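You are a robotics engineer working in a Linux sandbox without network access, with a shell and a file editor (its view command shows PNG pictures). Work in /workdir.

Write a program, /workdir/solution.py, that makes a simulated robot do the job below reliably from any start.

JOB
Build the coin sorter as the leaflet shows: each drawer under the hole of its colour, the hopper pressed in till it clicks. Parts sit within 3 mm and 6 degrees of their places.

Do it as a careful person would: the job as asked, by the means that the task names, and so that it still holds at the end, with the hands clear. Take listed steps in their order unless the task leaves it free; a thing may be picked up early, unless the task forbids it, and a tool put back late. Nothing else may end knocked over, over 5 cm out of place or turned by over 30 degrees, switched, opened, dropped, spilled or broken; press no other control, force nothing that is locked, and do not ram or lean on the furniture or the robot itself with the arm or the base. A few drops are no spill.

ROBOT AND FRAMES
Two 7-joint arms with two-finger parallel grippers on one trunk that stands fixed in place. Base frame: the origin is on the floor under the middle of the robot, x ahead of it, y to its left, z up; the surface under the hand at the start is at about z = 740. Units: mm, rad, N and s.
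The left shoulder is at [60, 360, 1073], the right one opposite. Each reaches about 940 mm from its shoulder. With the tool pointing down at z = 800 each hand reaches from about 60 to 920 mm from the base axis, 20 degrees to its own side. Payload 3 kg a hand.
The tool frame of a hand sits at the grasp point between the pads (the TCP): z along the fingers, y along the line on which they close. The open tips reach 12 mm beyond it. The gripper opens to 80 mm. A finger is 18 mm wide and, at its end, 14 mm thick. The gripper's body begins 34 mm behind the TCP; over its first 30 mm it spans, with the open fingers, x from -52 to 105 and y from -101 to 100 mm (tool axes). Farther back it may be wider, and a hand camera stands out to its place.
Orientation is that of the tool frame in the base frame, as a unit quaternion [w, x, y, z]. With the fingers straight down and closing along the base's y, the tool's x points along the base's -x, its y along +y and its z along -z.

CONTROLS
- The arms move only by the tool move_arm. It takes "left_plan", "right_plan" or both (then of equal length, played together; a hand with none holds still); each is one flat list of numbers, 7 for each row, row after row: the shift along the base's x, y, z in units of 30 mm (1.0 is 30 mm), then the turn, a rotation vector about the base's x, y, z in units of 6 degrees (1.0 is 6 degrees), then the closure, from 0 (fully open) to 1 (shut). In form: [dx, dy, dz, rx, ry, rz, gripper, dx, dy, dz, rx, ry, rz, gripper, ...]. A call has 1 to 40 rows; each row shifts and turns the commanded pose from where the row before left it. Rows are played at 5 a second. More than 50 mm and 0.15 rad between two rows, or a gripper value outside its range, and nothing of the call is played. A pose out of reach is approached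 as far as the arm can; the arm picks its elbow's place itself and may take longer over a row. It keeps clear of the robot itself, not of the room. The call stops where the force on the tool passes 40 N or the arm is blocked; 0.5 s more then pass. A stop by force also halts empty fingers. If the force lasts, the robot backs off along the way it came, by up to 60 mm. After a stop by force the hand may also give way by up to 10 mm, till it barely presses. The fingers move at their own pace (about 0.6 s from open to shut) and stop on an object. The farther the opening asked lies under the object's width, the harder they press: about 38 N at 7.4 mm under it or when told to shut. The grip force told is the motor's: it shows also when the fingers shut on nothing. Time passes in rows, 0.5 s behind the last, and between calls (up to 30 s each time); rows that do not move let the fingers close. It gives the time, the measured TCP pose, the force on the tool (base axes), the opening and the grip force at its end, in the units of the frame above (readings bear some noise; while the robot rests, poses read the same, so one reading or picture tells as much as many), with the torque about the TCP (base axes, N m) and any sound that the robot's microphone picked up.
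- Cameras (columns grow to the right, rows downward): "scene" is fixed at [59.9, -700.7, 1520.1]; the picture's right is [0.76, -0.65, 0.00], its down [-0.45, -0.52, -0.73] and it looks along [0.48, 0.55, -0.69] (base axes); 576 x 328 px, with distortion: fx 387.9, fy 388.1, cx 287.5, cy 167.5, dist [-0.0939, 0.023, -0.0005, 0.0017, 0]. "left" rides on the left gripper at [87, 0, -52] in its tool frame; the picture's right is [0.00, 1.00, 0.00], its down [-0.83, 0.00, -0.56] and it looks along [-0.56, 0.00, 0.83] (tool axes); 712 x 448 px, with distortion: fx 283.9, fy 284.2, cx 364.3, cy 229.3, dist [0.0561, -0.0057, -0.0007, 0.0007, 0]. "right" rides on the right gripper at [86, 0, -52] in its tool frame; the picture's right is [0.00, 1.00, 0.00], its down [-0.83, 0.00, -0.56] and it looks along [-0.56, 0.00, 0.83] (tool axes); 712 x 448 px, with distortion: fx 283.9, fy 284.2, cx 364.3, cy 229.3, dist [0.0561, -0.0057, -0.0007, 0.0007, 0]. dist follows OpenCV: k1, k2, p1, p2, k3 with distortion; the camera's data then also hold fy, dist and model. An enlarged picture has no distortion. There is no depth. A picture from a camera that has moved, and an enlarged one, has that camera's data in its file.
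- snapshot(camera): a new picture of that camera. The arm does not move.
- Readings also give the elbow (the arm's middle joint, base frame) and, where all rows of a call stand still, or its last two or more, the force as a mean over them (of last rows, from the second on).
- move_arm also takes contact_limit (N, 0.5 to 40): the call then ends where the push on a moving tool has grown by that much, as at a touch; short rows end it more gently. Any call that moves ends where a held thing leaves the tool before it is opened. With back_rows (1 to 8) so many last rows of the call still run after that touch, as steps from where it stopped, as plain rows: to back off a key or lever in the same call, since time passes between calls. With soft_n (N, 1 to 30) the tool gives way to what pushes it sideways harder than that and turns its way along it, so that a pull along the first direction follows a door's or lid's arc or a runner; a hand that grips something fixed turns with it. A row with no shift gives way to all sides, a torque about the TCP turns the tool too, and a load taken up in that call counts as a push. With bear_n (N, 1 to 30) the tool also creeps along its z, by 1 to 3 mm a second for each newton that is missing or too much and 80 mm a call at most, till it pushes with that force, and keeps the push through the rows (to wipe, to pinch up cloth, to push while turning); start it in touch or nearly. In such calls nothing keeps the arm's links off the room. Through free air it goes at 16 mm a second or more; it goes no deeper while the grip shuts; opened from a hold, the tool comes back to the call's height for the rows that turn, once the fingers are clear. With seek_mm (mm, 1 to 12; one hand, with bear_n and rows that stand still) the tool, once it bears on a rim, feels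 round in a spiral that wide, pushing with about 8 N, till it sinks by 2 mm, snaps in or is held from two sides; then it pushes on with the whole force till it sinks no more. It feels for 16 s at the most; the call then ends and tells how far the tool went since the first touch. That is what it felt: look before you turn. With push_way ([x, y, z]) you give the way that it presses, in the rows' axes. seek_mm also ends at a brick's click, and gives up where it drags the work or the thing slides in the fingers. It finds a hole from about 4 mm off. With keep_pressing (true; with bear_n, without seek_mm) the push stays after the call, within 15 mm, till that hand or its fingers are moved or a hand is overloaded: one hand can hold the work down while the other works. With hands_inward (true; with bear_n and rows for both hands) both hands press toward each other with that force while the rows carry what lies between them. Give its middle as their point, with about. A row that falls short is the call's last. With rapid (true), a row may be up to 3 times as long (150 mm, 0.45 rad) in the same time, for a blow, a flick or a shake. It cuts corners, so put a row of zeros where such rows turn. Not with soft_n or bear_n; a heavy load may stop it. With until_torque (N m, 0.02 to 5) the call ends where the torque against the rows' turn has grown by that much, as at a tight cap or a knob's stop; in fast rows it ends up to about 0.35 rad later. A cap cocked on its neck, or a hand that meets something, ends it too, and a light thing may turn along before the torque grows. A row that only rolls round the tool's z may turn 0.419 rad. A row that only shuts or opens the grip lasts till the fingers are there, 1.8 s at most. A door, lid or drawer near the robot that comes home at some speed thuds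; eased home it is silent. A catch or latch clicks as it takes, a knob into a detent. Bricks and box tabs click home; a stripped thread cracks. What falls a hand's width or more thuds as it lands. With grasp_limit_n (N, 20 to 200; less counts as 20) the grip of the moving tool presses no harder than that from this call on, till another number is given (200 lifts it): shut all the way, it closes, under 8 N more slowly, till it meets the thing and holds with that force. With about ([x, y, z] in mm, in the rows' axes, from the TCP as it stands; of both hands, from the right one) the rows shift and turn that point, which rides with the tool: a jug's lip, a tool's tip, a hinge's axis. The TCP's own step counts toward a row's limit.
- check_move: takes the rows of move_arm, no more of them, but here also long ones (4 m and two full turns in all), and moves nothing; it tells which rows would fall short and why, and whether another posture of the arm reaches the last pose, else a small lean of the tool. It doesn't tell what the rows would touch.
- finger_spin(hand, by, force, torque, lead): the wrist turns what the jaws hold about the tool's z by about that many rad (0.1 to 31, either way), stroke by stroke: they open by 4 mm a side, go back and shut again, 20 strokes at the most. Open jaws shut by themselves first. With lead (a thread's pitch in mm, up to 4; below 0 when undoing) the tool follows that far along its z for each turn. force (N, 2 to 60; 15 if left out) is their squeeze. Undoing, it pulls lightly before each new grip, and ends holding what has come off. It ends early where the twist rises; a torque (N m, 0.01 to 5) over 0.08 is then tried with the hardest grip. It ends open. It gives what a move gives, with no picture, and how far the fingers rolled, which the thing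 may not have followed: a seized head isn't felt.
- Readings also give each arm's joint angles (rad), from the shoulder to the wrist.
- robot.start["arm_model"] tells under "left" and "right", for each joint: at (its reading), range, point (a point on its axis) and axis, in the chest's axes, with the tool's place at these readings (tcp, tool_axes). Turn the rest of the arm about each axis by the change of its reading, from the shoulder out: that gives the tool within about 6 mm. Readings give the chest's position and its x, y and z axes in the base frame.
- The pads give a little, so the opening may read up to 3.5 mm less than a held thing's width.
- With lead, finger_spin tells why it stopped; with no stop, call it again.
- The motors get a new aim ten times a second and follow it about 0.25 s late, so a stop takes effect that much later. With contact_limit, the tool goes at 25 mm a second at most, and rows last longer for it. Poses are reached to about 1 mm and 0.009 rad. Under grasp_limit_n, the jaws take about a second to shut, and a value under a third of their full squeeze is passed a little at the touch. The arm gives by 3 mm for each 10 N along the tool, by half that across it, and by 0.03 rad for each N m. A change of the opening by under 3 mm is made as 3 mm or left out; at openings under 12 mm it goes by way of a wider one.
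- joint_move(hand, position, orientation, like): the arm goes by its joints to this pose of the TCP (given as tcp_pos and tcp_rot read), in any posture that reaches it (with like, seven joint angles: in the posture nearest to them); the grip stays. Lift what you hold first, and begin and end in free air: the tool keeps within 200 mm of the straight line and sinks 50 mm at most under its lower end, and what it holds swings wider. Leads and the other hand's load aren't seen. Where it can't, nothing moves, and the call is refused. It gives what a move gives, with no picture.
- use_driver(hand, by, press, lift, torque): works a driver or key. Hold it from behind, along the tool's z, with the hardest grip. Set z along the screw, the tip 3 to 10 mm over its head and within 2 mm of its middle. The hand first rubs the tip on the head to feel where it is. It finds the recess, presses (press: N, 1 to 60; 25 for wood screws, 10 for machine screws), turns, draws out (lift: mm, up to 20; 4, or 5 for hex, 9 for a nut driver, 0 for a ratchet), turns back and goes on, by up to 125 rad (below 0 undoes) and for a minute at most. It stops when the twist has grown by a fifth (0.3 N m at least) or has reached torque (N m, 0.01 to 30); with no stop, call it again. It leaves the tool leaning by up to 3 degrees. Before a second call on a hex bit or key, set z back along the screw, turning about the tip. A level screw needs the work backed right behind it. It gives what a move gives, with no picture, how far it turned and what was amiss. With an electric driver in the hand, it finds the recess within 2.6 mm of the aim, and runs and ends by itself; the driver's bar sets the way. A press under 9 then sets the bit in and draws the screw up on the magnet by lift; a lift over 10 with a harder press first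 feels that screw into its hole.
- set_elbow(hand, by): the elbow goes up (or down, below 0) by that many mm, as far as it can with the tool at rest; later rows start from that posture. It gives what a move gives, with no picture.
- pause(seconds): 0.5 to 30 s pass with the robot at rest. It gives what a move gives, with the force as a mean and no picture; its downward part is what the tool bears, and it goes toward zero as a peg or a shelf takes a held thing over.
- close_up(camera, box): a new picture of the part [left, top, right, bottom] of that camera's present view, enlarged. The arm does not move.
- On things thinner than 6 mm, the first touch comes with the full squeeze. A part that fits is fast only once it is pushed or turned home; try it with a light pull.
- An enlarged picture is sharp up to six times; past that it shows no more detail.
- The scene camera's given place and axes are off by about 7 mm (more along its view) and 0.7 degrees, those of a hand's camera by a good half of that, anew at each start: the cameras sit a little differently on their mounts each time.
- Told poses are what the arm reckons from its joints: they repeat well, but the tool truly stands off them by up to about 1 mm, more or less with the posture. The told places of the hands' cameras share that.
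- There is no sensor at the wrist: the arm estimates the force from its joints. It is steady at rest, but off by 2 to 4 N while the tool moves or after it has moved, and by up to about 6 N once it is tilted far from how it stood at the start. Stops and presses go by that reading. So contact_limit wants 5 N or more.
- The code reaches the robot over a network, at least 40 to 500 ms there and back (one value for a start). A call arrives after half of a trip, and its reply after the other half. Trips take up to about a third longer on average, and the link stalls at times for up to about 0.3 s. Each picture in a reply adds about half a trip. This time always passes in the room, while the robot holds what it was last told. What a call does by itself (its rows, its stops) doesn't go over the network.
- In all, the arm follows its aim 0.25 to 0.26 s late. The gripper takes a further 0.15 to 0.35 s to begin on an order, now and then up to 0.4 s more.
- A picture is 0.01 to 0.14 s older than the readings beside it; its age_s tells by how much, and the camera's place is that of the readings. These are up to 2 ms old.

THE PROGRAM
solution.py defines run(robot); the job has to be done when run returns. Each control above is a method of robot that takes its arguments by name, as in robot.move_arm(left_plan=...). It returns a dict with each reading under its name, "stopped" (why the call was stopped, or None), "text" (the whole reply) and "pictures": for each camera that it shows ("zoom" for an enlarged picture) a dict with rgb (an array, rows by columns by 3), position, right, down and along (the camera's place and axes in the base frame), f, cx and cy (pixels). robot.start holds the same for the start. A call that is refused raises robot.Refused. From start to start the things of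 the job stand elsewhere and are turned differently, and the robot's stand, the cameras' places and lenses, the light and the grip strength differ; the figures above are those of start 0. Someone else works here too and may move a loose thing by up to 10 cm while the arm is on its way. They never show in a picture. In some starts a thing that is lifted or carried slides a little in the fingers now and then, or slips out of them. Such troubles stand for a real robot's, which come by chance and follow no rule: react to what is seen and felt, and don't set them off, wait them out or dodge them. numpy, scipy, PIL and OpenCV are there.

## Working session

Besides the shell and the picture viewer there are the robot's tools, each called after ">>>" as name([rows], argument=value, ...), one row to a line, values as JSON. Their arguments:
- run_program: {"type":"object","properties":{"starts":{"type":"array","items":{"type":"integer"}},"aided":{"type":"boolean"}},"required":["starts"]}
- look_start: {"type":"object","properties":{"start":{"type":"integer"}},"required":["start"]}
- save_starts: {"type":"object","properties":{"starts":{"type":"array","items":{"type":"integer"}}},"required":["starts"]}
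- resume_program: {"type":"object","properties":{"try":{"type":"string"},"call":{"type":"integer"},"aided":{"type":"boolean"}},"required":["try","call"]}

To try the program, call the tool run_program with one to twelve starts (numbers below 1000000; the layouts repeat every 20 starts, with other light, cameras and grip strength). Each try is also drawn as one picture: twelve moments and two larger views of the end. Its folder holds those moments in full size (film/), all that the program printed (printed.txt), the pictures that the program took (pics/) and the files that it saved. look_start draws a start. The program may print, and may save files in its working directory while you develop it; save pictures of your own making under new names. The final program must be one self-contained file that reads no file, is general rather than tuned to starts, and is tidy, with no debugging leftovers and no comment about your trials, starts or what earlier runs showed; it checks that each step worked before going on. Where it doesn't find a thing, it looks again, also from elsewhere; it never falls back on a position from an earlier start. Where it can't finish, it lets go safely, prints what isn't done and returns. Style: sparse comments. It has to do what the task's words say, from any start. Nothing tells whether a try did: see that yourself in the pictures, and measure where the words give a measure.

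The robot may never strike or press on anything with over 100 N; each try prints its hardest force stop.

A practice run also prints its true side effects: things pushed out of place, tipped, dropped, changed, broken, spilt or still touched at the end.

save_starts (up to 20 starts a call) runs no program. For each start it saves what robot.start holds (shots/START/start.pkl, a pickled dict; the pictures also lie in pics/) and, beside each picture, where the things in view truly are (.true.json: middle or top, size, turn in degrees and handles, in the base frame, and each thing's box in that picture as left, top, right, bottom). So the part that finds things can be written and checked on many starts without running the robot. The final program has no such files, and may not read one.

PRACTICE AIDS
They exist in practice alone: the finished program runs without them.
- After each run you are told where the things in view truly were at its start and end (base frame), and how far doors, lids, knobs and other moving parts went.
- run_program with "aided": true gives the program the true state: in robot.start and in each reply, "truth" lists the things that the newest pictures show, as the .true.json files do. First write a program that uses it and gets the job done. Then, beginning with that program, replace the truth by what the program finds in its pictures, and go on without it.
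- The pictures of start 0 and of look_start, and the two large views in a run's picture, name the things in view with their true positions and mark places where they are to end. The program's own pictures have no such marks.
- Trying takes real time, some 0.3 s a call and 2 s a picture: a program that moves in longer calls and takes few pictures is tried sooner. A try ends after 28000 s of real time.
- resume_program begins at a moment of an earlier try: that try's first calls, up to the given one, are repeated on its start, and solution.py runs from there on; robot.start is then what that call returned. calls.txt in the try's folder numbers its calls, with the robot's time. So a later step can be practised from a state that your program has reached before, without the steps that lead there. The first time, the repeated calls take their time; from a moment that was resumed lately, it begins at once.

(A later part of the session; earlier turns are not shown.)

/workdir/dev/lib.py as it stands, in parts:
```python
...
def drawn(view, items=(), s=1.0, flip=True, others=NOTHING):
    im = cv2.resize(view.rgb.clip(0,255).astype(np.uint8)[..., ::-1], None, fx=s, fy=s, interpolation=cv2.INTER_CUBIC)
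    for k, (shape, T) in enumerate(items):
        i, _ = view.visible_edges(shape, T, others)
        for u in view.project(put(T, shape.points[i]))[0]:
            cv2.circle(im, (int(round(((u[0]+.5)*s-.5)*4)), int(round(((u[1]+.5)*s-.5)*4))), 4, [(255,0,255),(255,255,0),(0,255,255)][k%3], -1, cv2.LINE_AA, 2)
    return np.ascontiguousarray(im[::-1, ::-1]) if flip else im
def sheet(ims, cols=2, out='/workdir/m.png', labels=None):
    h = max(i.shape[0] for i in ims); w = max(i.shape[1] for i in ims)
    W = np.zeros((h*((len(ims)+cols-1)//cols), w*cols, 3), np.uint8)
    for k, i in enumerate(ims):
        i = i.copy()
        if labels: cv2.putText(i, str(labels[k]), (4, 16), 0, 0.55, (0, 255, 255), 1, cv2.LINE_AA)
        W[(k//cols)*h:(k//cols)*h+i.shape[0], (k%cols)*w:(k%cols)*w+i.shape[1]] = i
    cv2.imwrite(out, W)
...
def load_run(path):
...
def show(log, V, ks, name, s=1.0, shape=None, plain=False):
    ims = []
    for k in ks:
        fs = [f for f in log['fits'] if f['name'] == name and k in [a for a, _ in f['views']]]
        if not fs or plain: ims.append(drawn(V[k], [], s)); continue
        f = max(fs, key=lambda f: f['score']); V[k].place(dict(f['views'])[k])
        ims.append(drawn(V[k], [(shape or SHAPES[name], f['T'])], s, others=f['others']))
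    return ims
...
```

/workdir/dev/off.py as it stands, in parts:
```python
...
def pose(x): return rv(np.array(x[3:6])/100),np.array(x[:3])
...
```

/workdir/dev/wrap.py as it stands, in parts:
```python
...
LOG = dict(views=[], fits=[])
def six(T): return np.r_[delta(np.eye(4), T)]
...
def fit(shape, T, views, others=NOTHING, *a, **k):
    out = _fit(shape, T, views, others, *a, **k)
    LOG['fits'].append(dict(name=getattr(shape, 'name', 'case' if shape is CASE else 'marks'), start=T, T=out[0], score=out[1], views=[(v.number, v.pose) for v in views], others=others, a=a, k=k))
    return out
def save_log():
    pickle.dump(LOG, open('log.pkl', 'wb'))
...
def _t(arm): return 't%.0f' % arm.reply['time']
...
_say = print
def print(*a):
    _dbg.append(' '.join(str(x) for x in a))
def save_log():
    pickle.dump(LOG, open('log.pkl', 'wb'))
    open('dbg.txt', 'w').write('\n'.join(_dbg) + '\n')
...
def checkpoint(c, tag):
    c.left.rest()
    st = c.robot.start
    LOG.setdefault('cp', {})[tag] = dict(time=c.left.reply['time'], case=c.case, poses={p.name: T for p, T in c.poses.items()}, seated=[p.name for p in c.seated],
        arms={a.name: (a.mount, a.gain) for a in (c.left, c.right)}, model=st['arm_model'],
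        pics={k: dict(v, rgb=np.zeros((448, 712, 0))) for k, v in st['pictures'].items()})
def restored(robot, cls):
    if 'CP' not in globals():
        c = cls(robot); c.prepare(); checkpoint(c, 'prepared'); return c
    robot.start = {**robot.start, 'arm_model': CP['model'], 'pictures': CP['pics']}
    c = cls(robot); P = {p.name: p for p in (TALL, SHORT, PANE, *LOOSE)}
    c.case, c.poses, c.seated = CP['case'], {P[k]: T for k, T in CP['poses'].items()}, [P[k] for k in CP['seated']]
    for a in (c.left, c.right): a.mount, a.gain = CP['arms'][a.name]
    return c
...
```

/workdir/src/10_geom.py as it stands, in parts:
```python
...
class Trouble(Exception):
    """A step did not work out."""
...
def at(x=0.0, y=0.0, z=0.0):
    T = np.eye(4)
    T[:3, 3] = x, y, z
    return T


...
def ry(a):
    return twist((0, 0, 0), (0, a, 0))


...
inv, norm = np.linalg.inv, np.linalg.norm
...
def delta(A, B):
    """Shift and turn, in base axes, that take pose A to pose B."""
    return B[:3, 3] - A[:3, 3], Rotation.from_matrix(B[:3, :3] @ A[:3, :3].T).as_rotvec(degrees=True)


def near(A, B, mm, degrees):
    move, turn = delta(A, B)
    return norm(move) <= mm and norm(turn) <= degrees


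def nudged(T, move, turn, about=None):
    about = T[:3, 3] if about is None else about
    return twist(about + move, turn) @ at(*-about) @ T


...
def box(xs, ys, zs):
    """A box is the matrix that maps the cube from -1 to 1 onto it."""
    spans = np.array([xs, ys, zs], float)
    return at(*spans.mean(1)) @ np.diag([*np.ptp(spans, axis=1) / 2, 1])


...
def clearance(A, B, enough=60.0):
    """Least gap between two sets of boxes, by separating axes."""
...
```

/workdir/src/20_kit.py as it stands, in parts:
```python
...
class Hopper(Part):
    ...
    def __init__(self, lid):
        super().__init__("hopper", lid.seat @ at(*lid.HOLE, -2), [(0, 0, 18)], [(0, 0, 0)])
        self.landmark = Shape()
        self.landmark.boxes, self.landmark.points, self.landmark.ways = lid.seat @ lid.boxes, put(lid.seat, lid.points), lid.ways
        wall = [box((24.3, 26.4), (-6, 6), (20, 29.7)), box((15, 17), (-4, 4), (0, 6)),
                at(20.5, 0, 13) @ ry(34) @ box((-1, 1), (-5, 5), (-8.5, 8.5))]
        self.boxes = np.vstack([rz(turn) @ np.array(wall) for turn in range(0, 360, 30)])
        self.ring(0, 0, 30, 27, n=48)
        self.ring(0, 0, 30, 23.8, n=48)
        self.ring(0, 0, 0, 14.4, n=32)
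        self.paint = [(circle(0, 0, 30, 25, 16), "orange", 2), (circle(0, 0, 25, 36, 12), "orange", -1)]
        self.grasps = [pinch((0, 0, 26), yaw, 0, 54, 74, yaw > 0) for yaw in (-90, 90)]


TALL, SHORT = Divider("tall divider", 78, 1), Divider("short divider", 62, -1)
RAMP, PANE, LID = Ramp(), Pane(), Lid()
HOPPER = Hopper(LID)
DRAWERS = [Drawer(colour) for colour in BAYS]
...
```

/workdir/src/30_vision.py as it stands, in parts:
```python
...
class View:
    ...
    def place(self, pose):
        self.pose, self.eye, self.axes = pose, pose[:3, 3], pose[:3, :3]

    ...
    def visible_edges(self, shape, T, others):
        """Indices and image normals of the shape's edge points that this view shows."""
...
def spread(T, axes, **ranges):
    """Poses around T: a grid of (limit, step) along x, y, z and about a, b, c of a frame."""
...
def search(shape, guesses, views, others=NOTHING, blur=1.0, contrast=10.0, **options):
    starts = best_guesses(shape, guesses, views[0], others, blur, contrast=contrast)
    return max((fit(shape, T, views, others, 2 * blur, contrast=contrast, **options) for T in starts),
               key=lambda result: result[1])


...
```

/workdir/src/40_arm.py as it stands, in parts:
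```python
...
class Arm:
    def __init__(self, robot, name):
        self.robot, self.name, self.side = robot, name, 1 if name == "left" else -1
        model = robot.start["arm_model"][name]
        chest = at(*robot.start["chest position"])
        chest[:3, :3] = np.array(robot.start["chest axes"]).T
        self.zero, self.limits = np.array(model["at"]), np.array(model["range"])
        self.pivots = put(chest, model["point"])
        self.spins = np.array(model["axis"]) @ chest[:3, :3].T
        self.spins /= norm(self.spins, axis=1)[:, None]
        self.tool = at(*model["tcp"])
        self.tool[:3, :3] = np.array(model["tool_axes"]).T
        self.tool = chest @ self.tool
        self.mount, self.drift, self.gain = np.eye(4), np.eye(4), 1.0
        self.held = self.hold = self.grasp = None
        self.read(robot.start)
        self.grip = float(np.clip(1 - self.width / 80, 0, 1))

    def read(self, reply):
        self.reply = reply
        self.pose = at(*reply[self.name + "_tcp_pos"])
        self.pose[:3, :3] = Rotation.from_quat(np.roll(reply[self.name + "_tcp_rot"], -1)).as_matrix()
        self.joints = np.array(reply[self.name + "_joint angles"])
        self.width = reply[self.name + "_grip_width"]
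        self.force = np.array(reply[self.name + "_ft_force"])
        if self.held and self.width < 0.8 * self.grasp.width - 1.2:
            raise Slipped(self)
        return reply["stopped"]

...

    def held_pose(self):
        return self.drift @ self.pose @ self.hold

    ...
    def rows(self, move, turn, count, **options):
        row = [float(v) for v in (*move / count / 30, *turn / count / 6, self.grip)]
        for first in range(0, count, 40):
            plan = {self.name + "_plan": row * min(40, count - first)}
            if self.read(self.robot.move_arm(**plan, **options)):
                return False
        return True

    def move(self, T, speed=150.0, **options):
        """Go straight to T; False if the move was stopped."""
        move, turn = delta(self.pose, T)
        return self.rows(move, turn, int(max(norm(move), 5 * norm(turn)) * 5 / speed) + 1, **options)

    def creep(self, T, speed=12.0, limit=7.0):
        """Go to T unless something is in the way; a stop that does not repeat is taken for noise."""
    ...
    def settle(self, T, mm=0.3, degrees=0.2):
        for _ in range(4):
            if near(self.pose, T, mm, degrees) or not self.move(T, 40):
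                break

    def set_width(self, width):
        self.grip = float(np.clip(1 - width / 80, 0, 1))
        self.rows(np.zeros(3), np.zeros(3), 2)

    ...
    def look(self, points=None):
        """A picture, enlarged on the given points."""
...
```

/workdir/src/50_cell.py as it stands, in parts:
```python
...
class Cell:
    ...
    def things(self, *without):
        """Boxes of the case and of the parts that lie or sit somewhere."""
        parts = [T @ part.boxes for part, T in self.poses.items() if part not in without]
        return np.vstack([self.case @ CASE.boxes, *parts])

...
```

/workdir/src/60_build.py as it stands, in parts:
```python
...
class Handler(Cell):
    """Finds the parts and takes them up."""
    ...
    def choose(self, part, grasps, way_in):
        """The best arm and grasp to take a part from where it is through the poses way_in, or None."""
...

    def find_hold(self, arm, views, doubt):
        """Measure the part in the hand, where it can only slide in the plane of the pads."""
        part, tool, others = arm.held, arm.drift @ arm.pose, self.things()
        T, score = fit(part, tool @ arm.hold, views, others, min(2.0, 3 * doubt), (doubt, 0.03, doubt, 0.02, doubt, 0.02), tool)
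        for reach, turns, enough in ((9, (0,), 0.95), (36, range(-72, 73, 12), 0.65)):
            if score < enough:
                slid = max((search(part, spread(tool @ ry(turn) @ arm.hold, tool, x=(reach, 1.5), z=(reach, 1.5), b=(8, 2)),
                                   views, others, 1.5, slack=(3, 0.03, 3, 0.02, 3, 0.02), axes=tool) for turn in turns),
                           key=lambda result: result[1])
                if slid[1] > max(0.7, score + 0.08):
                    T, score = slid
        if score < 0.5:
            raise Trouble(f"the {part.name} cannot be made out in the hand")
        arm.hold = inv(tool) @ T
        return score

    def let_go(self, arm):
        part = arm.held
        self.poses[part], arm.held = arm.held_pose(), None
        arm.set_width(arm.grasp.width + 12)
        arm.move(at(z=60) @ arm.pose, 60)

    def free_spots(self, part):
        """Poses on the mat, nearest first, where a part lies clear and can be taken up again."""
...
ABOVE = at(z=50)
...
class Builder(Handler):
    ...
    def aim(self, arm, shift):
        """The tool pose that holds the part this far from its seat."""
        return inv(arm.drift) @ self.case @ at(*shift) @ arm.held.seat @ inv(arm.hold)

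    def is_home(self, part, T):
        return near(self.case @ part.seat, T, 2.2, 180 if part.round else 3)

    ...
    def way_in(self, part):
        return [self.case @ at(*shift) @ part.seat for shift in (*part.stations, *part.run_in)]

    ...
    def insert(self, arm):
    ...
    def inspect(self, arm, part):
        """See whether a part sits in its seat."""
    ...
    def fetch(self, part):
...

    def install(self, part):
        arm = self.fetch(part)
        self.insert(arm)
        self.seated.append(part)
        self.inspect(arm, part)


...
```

```bash
cd /workdir; python3 - <<'E'
p='src/20_kit.py'; s=open(p).read()
s=s.replace("lid.seat @ at(*lid.HOLE, -2), [(0, 0, 18)], [(0, 0, 0)])","lid.seat @ at(*lid.HOLE), [(0, 0, 17)], [(0, 0, 1.5)])")
open(p,'w').write(s)
p='src/40_arm.py'; s=open(p).read()
s=s.replace("        self.held = self.hold = self.grasp = None\n","        self.held = self.hold = self.grasp = None\n        self.sounds = []\n")
s=s.replace('''        if self.held and''','''        self.sounds += [reply["heard"]] if reply.get("heard") else []
        if self.held and''')
open(p,'w').write(s)
p='src/60_build.py'; s=open(p).read()
a=s.index('    def install(')
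s=s[:a]+'''    def press(self, arm):
        """Push the hopper down by its rim, harder and harder, till it clicks."""
        rim = self.aim(arm, (0, 0, 0), at(z=42) @ HOPPER.grasps[0].pose)

    def install(self, part):
        arm = self.fetch(part)
        self.insert(arm)
        self.seated.append(part)
        self.inspect(arm, part)

    def next_drawer(self):
        """The drawer that is nearest to the case among those that can go straight in."""
        rest = [drawer for drawer in DRAWERS if drawer not in self.seated]
        known = sorted((drawer for drawer in rest if drawer in self.poses), key=lambda d: -(inv(self.case) @ self.poses[d])[0, 3])
        return next((d for d in known if self.choose(d, d.grasps, self.way_in(d))), (known or rest)[0])

    def build(self):
        for part in (TALL, SHORT, RAMP, PANE, *DRAWERS, LID, HOPPER):
            self.install(self.next_drawer() if part in DRAWERS else part)


FROM_FRONT = ((22, 48), (0, 48), (22, 38), (0, 34))
'''
s=s.replace('''        rim = self.aim(arm, (0, 0, 0), at(z=42) @ HOPPER.grasps[0].pose)
''','''        rim = inv(arm.drift) @ self.case @ HOPPER.seat @ at(z=16) @ arm.grasp.pose
        rim = nudged(arm.pose, delta(arm.pose, rim)[0], np.zeros(3))
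        arm.set_width(38)
        arm.move(at(z=8) @ rim, 60)
        arm.settle(at(z=8) @ rim)
        free = arm.force[2]
        arm.creep(at(z=1.5) @ rim)
        while not arm.clicked() and arm.force[2] - free < 30 and arm.pose[2, 3] > rim[2, 3] - 4:
            if not arm.rows(np.array((0, 0, -0.9)), np.zeros(3), 2):
                break
        arm.move(ABOVE @ rim, 40)
        return arm.clicked()
''')
s=s.replace('''        self.insert(arm)
        self.seated''','''        arm.sounds.clear()
        self.insert(arm)
        if part is HOPPER and not self.press(arm):
            raise Trouble("the hopper does not click")
        self.seated''')
s=s.replace('''        return near(self.case @ part.seat, T, 2.2, 180 if part.round else 3)''','''        move, turn = delta(part.seat, inv(self.case) @ T)
        return norm(move) < (4 if part is HOPPER else 2.2) and norm(turn[:2] if part.round else turn) < 3''')
a=s.index('    def find_hold('); b=s.index('    def let_go(')
s=s[:a]+'''    def find_hold(self, arm, views, doubt):
        """Measure the part in the hand, where it can only slide in the plane of the pads."""
        part, tool, others = arm.held, arm.drift @ arm.pose, self.things()
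        pads = [tool @ box((-9, 9), (-arm.width / 2 - 1, arm.width / 2 + 1), (-8, 12))]

        def shown(T):
            return sum(len(view.visible_edges(part, T, others)[0]) for view in views)

        T, score = fit(part, tool @ arm.hold, views, others, min(2.0, 3 * doubt), (doubt, 0.03, doubt, 0.02, doubt, 0.02), tool)
        expected = shown(T)
        for reach, turns, enough in ((9, (0,), 0.95), (36, range(-72, 73, 12), 0.65)):
            for turn in turns if score < enough else ():
                guesses = spread(tool @ ry(turn) @ arm.hold, tool, x=(reach, 1.5), z=(reach, 1.5), b=(8, 2))
                slid, merit = search(part, guesses, views, others, 1.5, slack=(3, 0.03, 3, 0.02, 3, 0.02), axes=tool)
                merit *= min(1, shown(slid) / (0.7 * expected + 1))
                if merit > max(0.7, score + 0.08) and clearance(slid @ part.boxes, np.array(pads)) < 0:
                    T, score = slid, merit
        if score < 0.5:
            raise Trouble(f"the {part.name} cannot be made out in the hand")
        arm.hold = inv(tool) @ T
        return score

'''+s[b:]
open(p,'w').write(s)
p='src/40_arm.py'; s=open(p).read()
s=s.replace('''    def held_pose(self):''','''    def clicked(self):
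        return any("snap" in sound or "click" in sound for sound in self.sounds)

    def held_pose(self):''')
open(p,'w').write(s)
E
cat > dev/t3.py <<'E'
def run(robot):
    try:
        c = restored(robot, Builder)
        for part in (TALL, SHORT, RAMP, PANE, *DRAWERS, LID, HOPPER):
            if len(c.seated) <= (TALL, SHORT, RAMP, PANE, *DRAWERS, LID, HOPPER).index(part):
                part = c.next_drawer() if part in DRAWERS else part
                c.install(part); checkpoint(c, part.name)
        print('DONE')
    except Exception:
        print(traceback.format_exc()[-900:]); _say(traceback.format_exc()[-200:])
        for a in (c.left, c.right): a.held = None; a.look()
    finally:
        save_log()
E
cat > sm <<'E'
#!/bin/bash
# short summary of all starts of a run number
for d in /workdir/runs/$1_*; do echo "== $(basename $d)"; /workdir/dbg $(basename $d) 1000 | grep -E 'INSPECT|!|False|LAID|Error|Trouble|Slipped|DONE|SLID' | sed -E 's/INSPECT ([a-z ]+) (0\.[0-9]{2})[0-9]*/I \1 \2/' | cut -c1-170; done
E
chmod +x sm; cat >> dev/wrap.py <<'E'
_fh = Handler.find_hold
def _dev_fh(self, arm, views, doubt):
    h = arm.hold; out = _fh(self, arm, views, doubt)
    if not near(h @ arm.grasp.pose, arm.hold @ arm.grasp.pose, 2.5, 2): print(_t(arm), 'SLID', arm.held.name, six(arm.hold @ inv(h)).round(1)[[0, 2, 4]], round(out, 2), 'v', len(LOG['views']) - 1)
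    return out
Handler.find_hold = _dev_fh
E
./mk dev/t3.py
```

```text
(no output)
```

>>> run_program(starts=[0,3,5,6])

```text
start 0: the program ran to its end; ended at 112 s after 63 calls; force stops 0; side effects: none; picture: runs/024_start0/film.png
truly, at the start (base frame, mm): tall divider middle [643.0, 16.0, 792.0], turned -90.0 degrees; short divider middle [558.0, 16.0, 784.0], turned -90.0 degrees; coin ramp middle [459.0, 195.0, 760.0], turned 169.0 degrees; front pane middle [663.0, -411.0, 786.0], turned -90.0 degrees; yellow coin drawer middle [489.0, -46.0, 761.0], turned 65.0 degrees; red coin drawer middle [462.0, -151.0, 761.0], turned -105.0 degrees; green coin drawer middle [383.0, -268.0, 761.0], turned -45.0 degrees; sorter lid middle [554.0, -411.0, 782.0], turned -90.0 degrees; coin hopper middle [405.0, -400.0, 762.0], turned 157.0 degrees; sorter case middle [597.0, -149.0, 806.0], turned -90.0 degrees; sorter kit board middle [538.0, -149.0, 753.0], turned -90.0 degrees; sorter leaflet middle [834.0, -233.0, 873.0], turned -90.0 degrees
truly, at the end (base frame, mm): tall divider middle [621.0, 26.0, 789.0], turned -107.0 degrees; short divider middle [558.0, 16.0, 784.0], turned -90.0 degrees; coin ramp middle [459.0, 195.0, 760.0], turned 169.0 degrees; front pane middle [663.0, -411.0, 786.0], turned -90.0 degrees; yellow coin drawer middle [489.0, -46.0, 761.0], turned 65.0 degrees; red coin drawer middle [462.0, -151.0, 761.0], turned -105.0 degrees; green coin drawer middle [383.0, -268.0, 761.0], turned -45.0 degrees; sorter lid middle [554.0, -411.0, 782.0], turned -90.0 degrees; coin hopper middle [405.0, -400.0, 762.0], turned 157.0 degrees; sorter case middle [597.0, -149.0, 806.0], turned -90.0 degrees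; sorter kit board middle [538.0, -149.0, 753.0], turned -90.0 degrees; sorter leaflet middle [834.0, -233.0, 873.0], turned -90.0 degrees
File "solution.py", line 1377, in _dev_read
    return _read(self, reply)
  File "solution.py", line 654, in read
    raise Slipped(self)
<run_path>.Slipped: <<run_path>.Arm object at 0x7ff8f4671be0>

start 3: the program ran to its end; ended at 695 s after 530 calls; force stops 0; side effects: none; picture: runs/024_start3/film.png
truly, at the start (base frame, mm): tall divider middle [743.0, 116.0, 792.0], turned -90.0 degrees; short divider middle [658.0, 116.0, 784.0], turned -90.0 degrees; coin ramp middle [622.0, 212.0, 754.0], turned -26.0 degrees; front pane middle [763.0, -311.0, 786.0], turned -90.0 degrees; yellow coin drawer middle [532.0, 81.0, 761.0], turned -176.0 degrees; red coin drawer middle [597.0, -49.0, 761.0], turned 94.0 degrees; green coin drawer middle [471.0, -18.0, 759.0], turned -161.0 degrees; sorter lid middle [668.0, -294.0, 782.0], turned -99.0 degrees; coin hopper middle [524.0, -301.0, 762.0], turned -82.0 degrees; sorter case middle [697.0, -49.0, 806.0], turned -90.0 degrees; sorter kit board middle [638.0, -49.0, 753.0], turned -90.0 degrees
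truly, at the end (base frame, mm): tall divider middle [710.0, -19.0, 791.0], turned -1.0 degrees; short divider middle [711.0, -79.0, 783.0], turned 0.0 degrees; coin ramp middle [710.0, -51.0, 825.0], turned -90.0 degrees; front pane middle [682.0, -48.0, 826.0], turned -90.0 degrees; yellow coin drawer middle [700.0, -49.0, 771.0], turned -90.0 degrees; red coin drawer middle [701.0, -108.0, 771.0], turned -90.0 degrees; green coin drawer middle [701.0, 10.0, 771.0], turned -90.0 degrees; sorter lid middle [709.0, -49.0, 890.0], turned -90.0 degrees; coin hopper middle [710.0, 11.0, 880.0], turned -84.0 degrees; sorter case middle [698.0, -49.0, 806.0], turned -90.0 degrees; sorter kit board middle [638.0, -49.0, 753.0], turned -90.0 degrees; sorter leaflet middle [951.0, -137.0, 873.0], turned -78.0 degrees

start 5: the program ran to its end; ended at 361 s after 270 calls; force stops 0; side effects: sorter pane is still touched; picture: runs/024_start5/film.png
truly, at the start (base frame, mm): tall divider middle [593.0, 66.0, 792.0], turned -90.0 degrees; short divider middle [508.0, 66.0, 784.0], turned -90.0 degrees; coin ramp middle [342.0, 157.0, 754.0], turned 80.0 degrees; front pane middle [613.0, -361.0, 786.0], turned -90.0 degrees; yellow coin drawer middle [440.0, -9.0, 761.0], turned 111.0 degrees; red coin drawer middle [384.0, -99.0, 761.0], turned -90.0 degrees; green coin drawer middle [369.0, -182.0, 761.0], turned -174.0 degrees; sorter lid middle [503.0, -361.0, 782.0], turned -90.0 degrees; coin hopper middle [358.0, -275.0, 762.0], turned 78.0 degrees; sorter leaflet middle [778.0, -33.0, 873.0], turned -87.0 degrees; sorter case middle [547.0, -99.0, 806.0], turned -90.0 degrees; sorter kit board middle [488.0, -99.0, 753.0], turned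 -90.0 degrees
truly, at the end (base frame, mm): tall divider middle [560.0, -70.0, 791.0], turned 1.0 degrees; short divider middle [560.0, -129.0, 783.0], turned 1.0 degrees; coin ramp middle [559.0, -99.0, 826.0], turned -90.0 degrees; front pane middle [531.0, -98.0, 893.0], turned -90.0 degrees; yellow coin drawer middle [440.0, -9.0, 761.0], turned 111.0 degrees; red coin drawer middle [384.0, -99.0, 761.0], turned -90.0 degrees; green coin drawer middle [369.0, -182.0, 761.0], turned -174.0 degrees; sorter lid middle [503.0, -361.0, 782.0], turned -90.0 degrees; coin hopper middle [358.0, -275.0, 762.0], turned 78.0 degrees; sorter case middle [547.0, -99.0, 806.0], turned -90.0 degrees; sorter kit board middle [488.0, -99.0, 753.0], turned -90.0 degrees; sorter leaflet middle [778.0, -33.0, 873.0], turned -87.0 degrees
ut, *a, **k); return out
  File "solution.py", line 1125, in find_hold
    raise Trouble(f"the {part.name} cannot be made out in the hand")
<run_path>.Trouble: the pane cannot be made out in the hand

start 6: the program ran to its end; ended at 249 s after 167 calls; force stops 0; side effects: none; picture: runs/024_start6/film.png
truly, at the start (base frame, mm): tall divider middle [793.0, 66.0, 792.0], turned -90.0 degrees; short divider middle [708.0, 66.0, 784.0], turned -90.0 degrees; coin ramp middle [665.0, 150.0, 760.0], turned 93.0 degrees; front pane middle [813.0, -361.0, 786.0], turned -90.0 degrees; yellow coin drawer middle [584.0, -19.0, 761.0], turned -90.0 degrees; red coin drawer middle [584.0, -99.0, 761.0], turned -90.0 degrees; green coin drawer middle [584.0, -179.0, 761.0], turned -90.0 degrees; sorter lid middle [751.0, -382.0, 780.0], turned 80.0 degrees; coin hopper middle [542.0, -307.0, 762.0], turned 48.0 degrees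; sorter case middle [747.0, -99.0, 806.0], turned -90.0 degrees; sorter kit board middle [688.0, -99.0, 753.0], turned -90.0 degrees
truly, at the end (base frame, mm): tall divider middle [760.0, -69.0, 791.0], turned 0.0 degrees; short divider middle [760.0, -129.0, 783.0], turned 0.0 degrees; coin ramp middle [665.0, 150.0, 760.0], turned 93.0 degrees; front pane middle [813.0, -361.0, 786.0], turned -90.0 degrees; yellow coin drawer middle [584.0, -19.0, 761.0], turned -90.0 degrees; red coin drawer middle [584.0, -99.0, 761.0], turned -90.0 degrees; green coin drawer middle [584.0, -179.0, 761.0], turned -90.0 degrees; sorter lid middle [751.0, -382.0, 780.0], turned 80.0 degrees; coin hopper middle [542.0, -307.0, 762.0], turned 48.0 degrees; sorter kit board middle [688.0, -99.0, 753.0], turned -90.0 degrees; sorter case middle [747.0, -99.0, 806.0], turned -90.0 degrees; sorter leaflet middle [971.0, -60.0, 873.0], turned -93.0 degrees
 part)
    ~~~~~~~~~~~~^^^^^^^^^^^^^^^^^^^^^^^^^^^^^^^
  File "solution.py", line 1165, in restage
    raise Trouble(f"the {part.name} cannot be got at")
<run_path>.Trouble: the ramp cannot be got at
```

```bash
cd /workdir; ./sm 024
```

```text
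== 024_start0
t108 ! left stopped (left hand): the held thing left the tool; the commanded pose is now the measured one [-0.2 1.3 -1.1] [613.7 23.5 891.8]
<run_path>.Slipped: <<run_path>.Arm object at 0x7ff8f4671be0>
== 024_start3
t138 I tall divider 0.69 [0 -0.4 -0.3 0 -1.3 0.1] v 22
t212 I short divider 0.77 [-0.4 0 0.3 -0.1 -1.6 0.5] v 31
t267 I ramp 0.94 [-2.2 -0.6 1 0.3 0 0.3] v 40
t325 I pane 0.78 [-3.3 -0.8 1.6 0.2 -1 0.2] v 45
t365 SLID green drawer [-0.1 0.2 -4.1] 1.0 v 51
t393 I green drawer 0.66 [-0.2 -1.1 0.4 -0.3 -0.2 -0.6] v 54
t446 LAID [-113 -168 -10 0 0 0.]
t502 I red drawer 0.80 [0.1 0.3 0.3 0.2 -0.3 0.5] v 71
t567 I yellow drawer 0.77 [-0.4 -0.5 0.4 -0.7 -0.7 -0.8] v 79
t626 I lid 0.96 [-0.8 0.1 0.5 0.1 -0.1 0.1] v 88
t686 ! right None {'heard': 'snap'} [-2.2 -4.3 16.4] [711.1 11.3 907.1]
t694 INSPECT hopper 1.0 [0.7 1.2 0 0.1 -0.3 0.] v 96
DONE
== 024_start5
t120 SLID tall divider [4.3 9.3 4.] 0.7 v 21
t130 SLID tall divider [-3.9 -8.8 -4.5] 0.92 v 23
t172 I tall divider 0.79 [0.6 -0.3 -1 0.2 -0.6 0.5] v 30
t233 ! left stopped in row 21 (left hand) F [-0.7 0 -0.7] [540.2 -128.9 802.5]
t249 I short divider 0.83 [-0.4 -0.2 -0.1 -0.1 -0.9 0.8] v 39
t287 SLID ramp [-0.7 0.5 3.1] 0.87 v 45
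t315 I ramp 0.94 [-2.1 0 0.6 0.4 0.3 0.6] v 49
<run_path>.Trouble: the pane cannot be made out in the hand
== 024_start6
t149 I tall divider 0.86 [0.7 -0.5 -0.9 0.1 -0.9 0.3] v 22
t223 I short divider 0.91 [0.7 -0.7 -0.9 -0.1 -0.9 0.2] v 31
<run_path>.Trouble: the ramp cannot be got at
```

```bash
cd /workdir; grep -E "REFUSED|take" runs/024_start0/dbg.txt | cut -c1-170; tail -9 runs/024_start0/calls.txt; ./dbg 024_start5 | sed -n '4,11p;26,40p'; cat > /tmp/a.py <<'E'
exec(open('/workdir/dev/lib.py').read())
log,V=load_run('/workdir/runs/024_start0')
ims=[drawn(V[-2])]
f=sorted(glob.glob('runs/024_start0/film/*.png')); print(f[-3:])
ims.append(cv2.resize(cv2.imread(f[-1])[40:264,200:556],None,fx=2,fy=2))
log,V=load_run('/workdir/runs/024_start5'); print(len(V))
ims+=show(log,V,[len(V)-4,len(V)-3],'pane')+show(log,V,[20,21],'tall divider')
sheet(ims)
E
python3 /tmp/a.py
```

```text
t104 take tall divider left True 3.7 [-19.   0. -17. -95.   0. 153.]
REFUSED left [643.   35.5 899.6] [ 583.05 -119.62 1074.46] [0.22 0.58 0.1  1.89 1.46 0.99 0.78] [ 0.89  0.3  -0.05  1.89 -1.54  0.73 -1.14] it found no way there; nothing
54 101.2 s move_arm
55 102.7 s move_arm
56 103.9 s move_arm
57 105.5 s move_arm
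58 107.8 s joint_move
59 109.2 s pause
60 109.6 s close_up
61 111.2 s pause
62 111.6 s close_up
t99 gauge tall divider 2 off [-8.4 0.3 124.3 -0.1 -0.3 0.2] dr [-0.3 -0.1 0.2] hold [-1 1.6 0.2] sc 0.86 v 17
t108 gauge tall divider 2 off [-0.2 0.4 64.9 0.1 0.1 0.2] dr [-0.3 0 0.3] hold [-1 1.6 0.2] sc 0.8 v 19
t120 gauge tall divider 2 off [8.9 0 0.6 -0.1 -4.4 0.] dr [-0.5 0.4 0.3] hold [3.4 10.9 4.2] sc 0.7 v 21
t120 SLID tall divider [4.3 9.3 4.] 0.7 v 21
t130 gauge tall divider 2 off [-16.9 0.1 122.8 0.2 4.4 -0.2] dr [-0.3 0.2 0.1] hold [-1.4 2.3 -0.3] sc 0.92 v 23
t130 SLID tall divider [-3.9 -8.8 -4.5] 0.92 v 23
t136 gauge tall divider 2 off [-8.1 0.9 125.5 -0.3 -0.3 -0.2] dr [-0.4 0.2 0.1] hold [-1 1.6 0.] sc 0.88 v 25
t145 gauge tall divider 2 off [-0.3 0.4 64.1 -0.1 0.1 -0.1] dr [-0.5 0.4 0.1] hold [-1 1.6 0.] sc 0.81 v 27
t287 gauge ramp 1 off [0.3 4.3 74.6 3.2 0.2 0.1] dr [0.1 0.4 0.2] hold [-0.7 0.3 2.9] sc 0.87 v 45
t287 SLID ramp [-0.7 0.5 3.1] 0.87 v 45
t292 gauge ramp 1 off [-0.2 3.5 77.1 0.8 -0.5 -0.1] dr [0 0.3 0.2] hold [-0.7 0.6 3.6] sc 0.87 v 46
t299 gauge ramp 1 off [-0.4 0.3 29 -0.1 0.1 0.] dr [0 0.2 0.5] hold [-0.7 0.6 3.6] sc 0.93 v 47
t307 gauge ramp 1 off [-0.3 -0.1 -1.1 -0.2 0 0.] dr [-0.1 0 0.4] hold [-0.8 0.5 3.6] sc 0.88 v 48
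t315 INSPECT ramp 0.94331455 [-2.1 0 0.6 0.4 0.3 0.6] v 49
t326 recheck pane True 1.0 v 50
t334 recheck pane True 1.0 v 51
t338 take pane right True 2.0 [0 0 -9 0 0 -90.]
arm, watcher, np.array(bias)):
<run_path>.Trouble: the pane cannot be made out in the hand

['runs/024_start0/film/09_97s.png', 'runs/024_start0/film/10_103s.png', 'runs/024_start0/film/11_112s.png']
56
```

View /workdir/m.png

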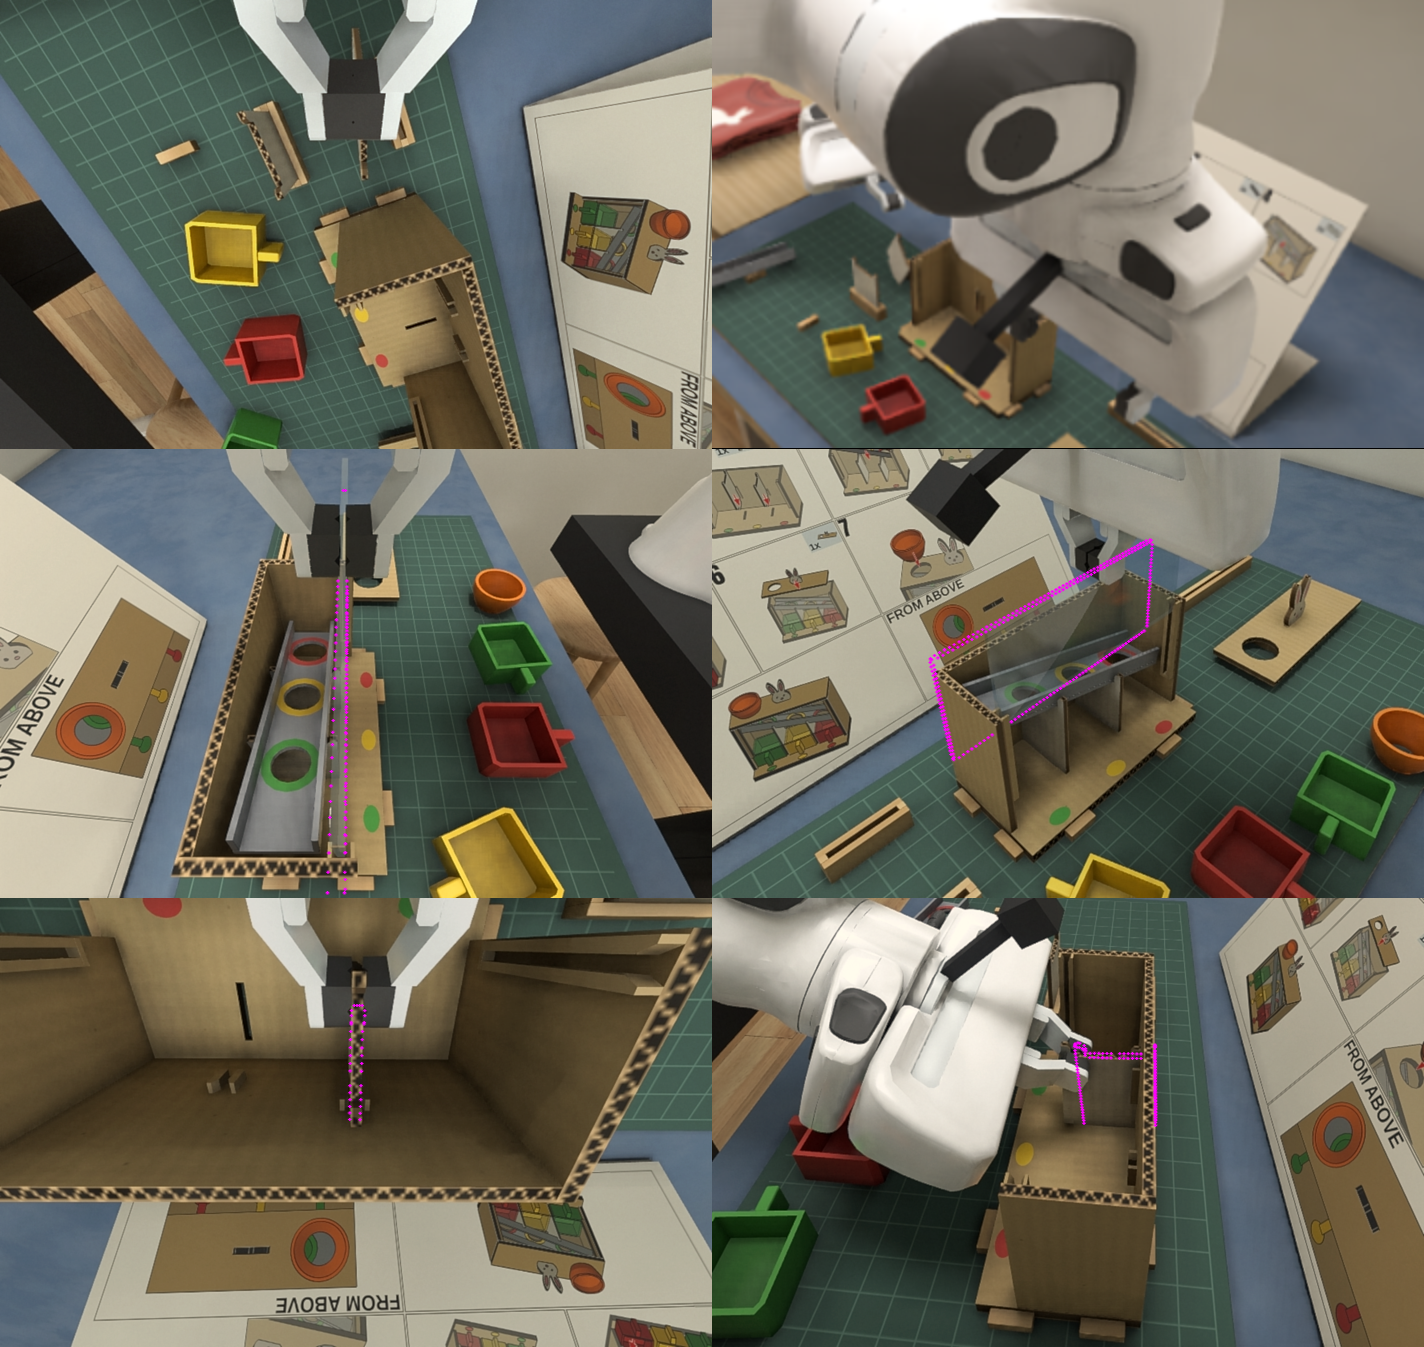

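```bash
cd /workdir; cat > /tmp/a.py <<'E'
exec(open('/workdir/dev/lib.py').read())
log,V=load_run('/workdir/runs/024_start5')
fs=[f for f in log['fits'] if f['name']=='pane']; f=fs[0]
v=V[53]; v.place(dict(f['views'])[53])
T=f['start']
a=drawn(v,[],2)[60:660,380:1080]; b=drawn(v,[(PANE,T),(PANE,at(z=-17)@T)],2)[60:660,380:1080]
sheet([a,b])
print([(round(f['score'],2),six(inv(T)@f['T']).round(0).tolist()) for f in fs if f['score']>.42])
E
python3 /tmp/a.py
```

```text
[(np.float32(0.49), [-0.0, 1.0, -2.0, -1.0, -0.0, 0.0]), (np.float32(0.44), [-0.0, -4.0, 3.0, 5.0, -0.0, 0.0]), (np.float32(0.42), [-0.0, -1.0, 6.0, 2.0, -0.0, 0.0]), (np.float32(0.61), [0.0, -27.0, -23.0, -75.0, -0.0, -0.0]), (np.float32(0.62), [0.0, -24.0, -22.0, -75.0, -0.0, -0.0]), (np.float32(0.6), [0.0, -19.0, -22.0, -79.0, -0.0, -0.0]), (np.float32(0.51), [0.0, -25.0, 4.0, -54.0, -0.0, -0.0]), (np.float32(0.52), [0.0, -28.0, 4.0, -52.0, -0.0, -0.0]), (np.float32(0.51), [0.0, -17.0, -4.0, -54.0, -0.0, -0.0]), (np.float32(0.54), [0.0, -18.0, -7.0, -52.0, -0.0, -0.0]), (np.float32(0.53), [0.0, -14.0, -3.0, -58.0, -0.0, -0.0]), (np.float32(0.51), [0.0, -22.0, -3.0, -51.0, -0.0, -0.0]), (np.float32(0.57), [0.0, -14.0, -28.0, -40.0, -0.0, -0.0]), (np.float32(0.53), [-0.0, 39.0, 29.0, -39.0, -0.0, 0.0]), (np.float32(0.57), [-0.0, 41.0, 12.0, -28.0, -0.0, 0.0]), (np.float32(0.55), [-0.0, 34.0, 2.0, -26.0, -0.0, 0.0]), (np.float32(0.53), [-0.0, 41.0, 14.0, -26.0, -0.0, 0.0]), (np.float32(0.56), [0.0, 34.0, -31.0, -1.0, -0.0, 0.0]), (np.float32(0.67), [-0.0, 34.0, -19.0, -0.0, -0.0, 0.0]), (np.float32(0.45), [-0.0, 33.0, 9.0, 1.0, -0.0, 0.0]), (np.float32(0.58), [-0.0, -9.0, -29.0, 15.0, -0.0, 0.0]), (np.float32(0.61), [-0.0, -15.0, -31.0, 15.0, -0.0, 0.0]), (np.float32(0.52), [-0.0, -6.0, -27.0, 14.0, -0.0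, 0.0]), (np.float32(0.61), [-0.0, -15.0, -31.0, 15.0, -0.0, 0.0]), (np.float32(0.58), [-0.0, -9.0, -29.0, 15.0, -0.0, 0.0]), (np.float32(0.54), [0.0, -29.0, -34.0, 17.0, -0.0, 0.0]), (np.float32(0.52), [-0.0, -41.0, -14.0, 34.0, -0.0, 0.0]), (np.float32(0.5), [-0.0, -38.0, -12.0, 34.0, -0.0, 0.0]), (np.float32(0.48), [-0.0, -7.0, 10.0, 34.0, -0.0, 0.0]), (np.float32(0.51), [0.0, 1.0, -3.0, 44.0, -0.0, 0.0]), (np.float32(0.49), [0.0, 5.0, -4.0, 40.0, -0.0, 0.0]), (np.float32(0.57), [0.0, -32.0, -35.0, 40.0, -0.0, 0.0]), (np.float32(0.51), [-0.0, 25.0, -42.0, 62.0, -0.0, 0.0]), (np.float32(0.48), [0.0, 25.0, -40.0, 63.0, -0.0, 0.0])]
```

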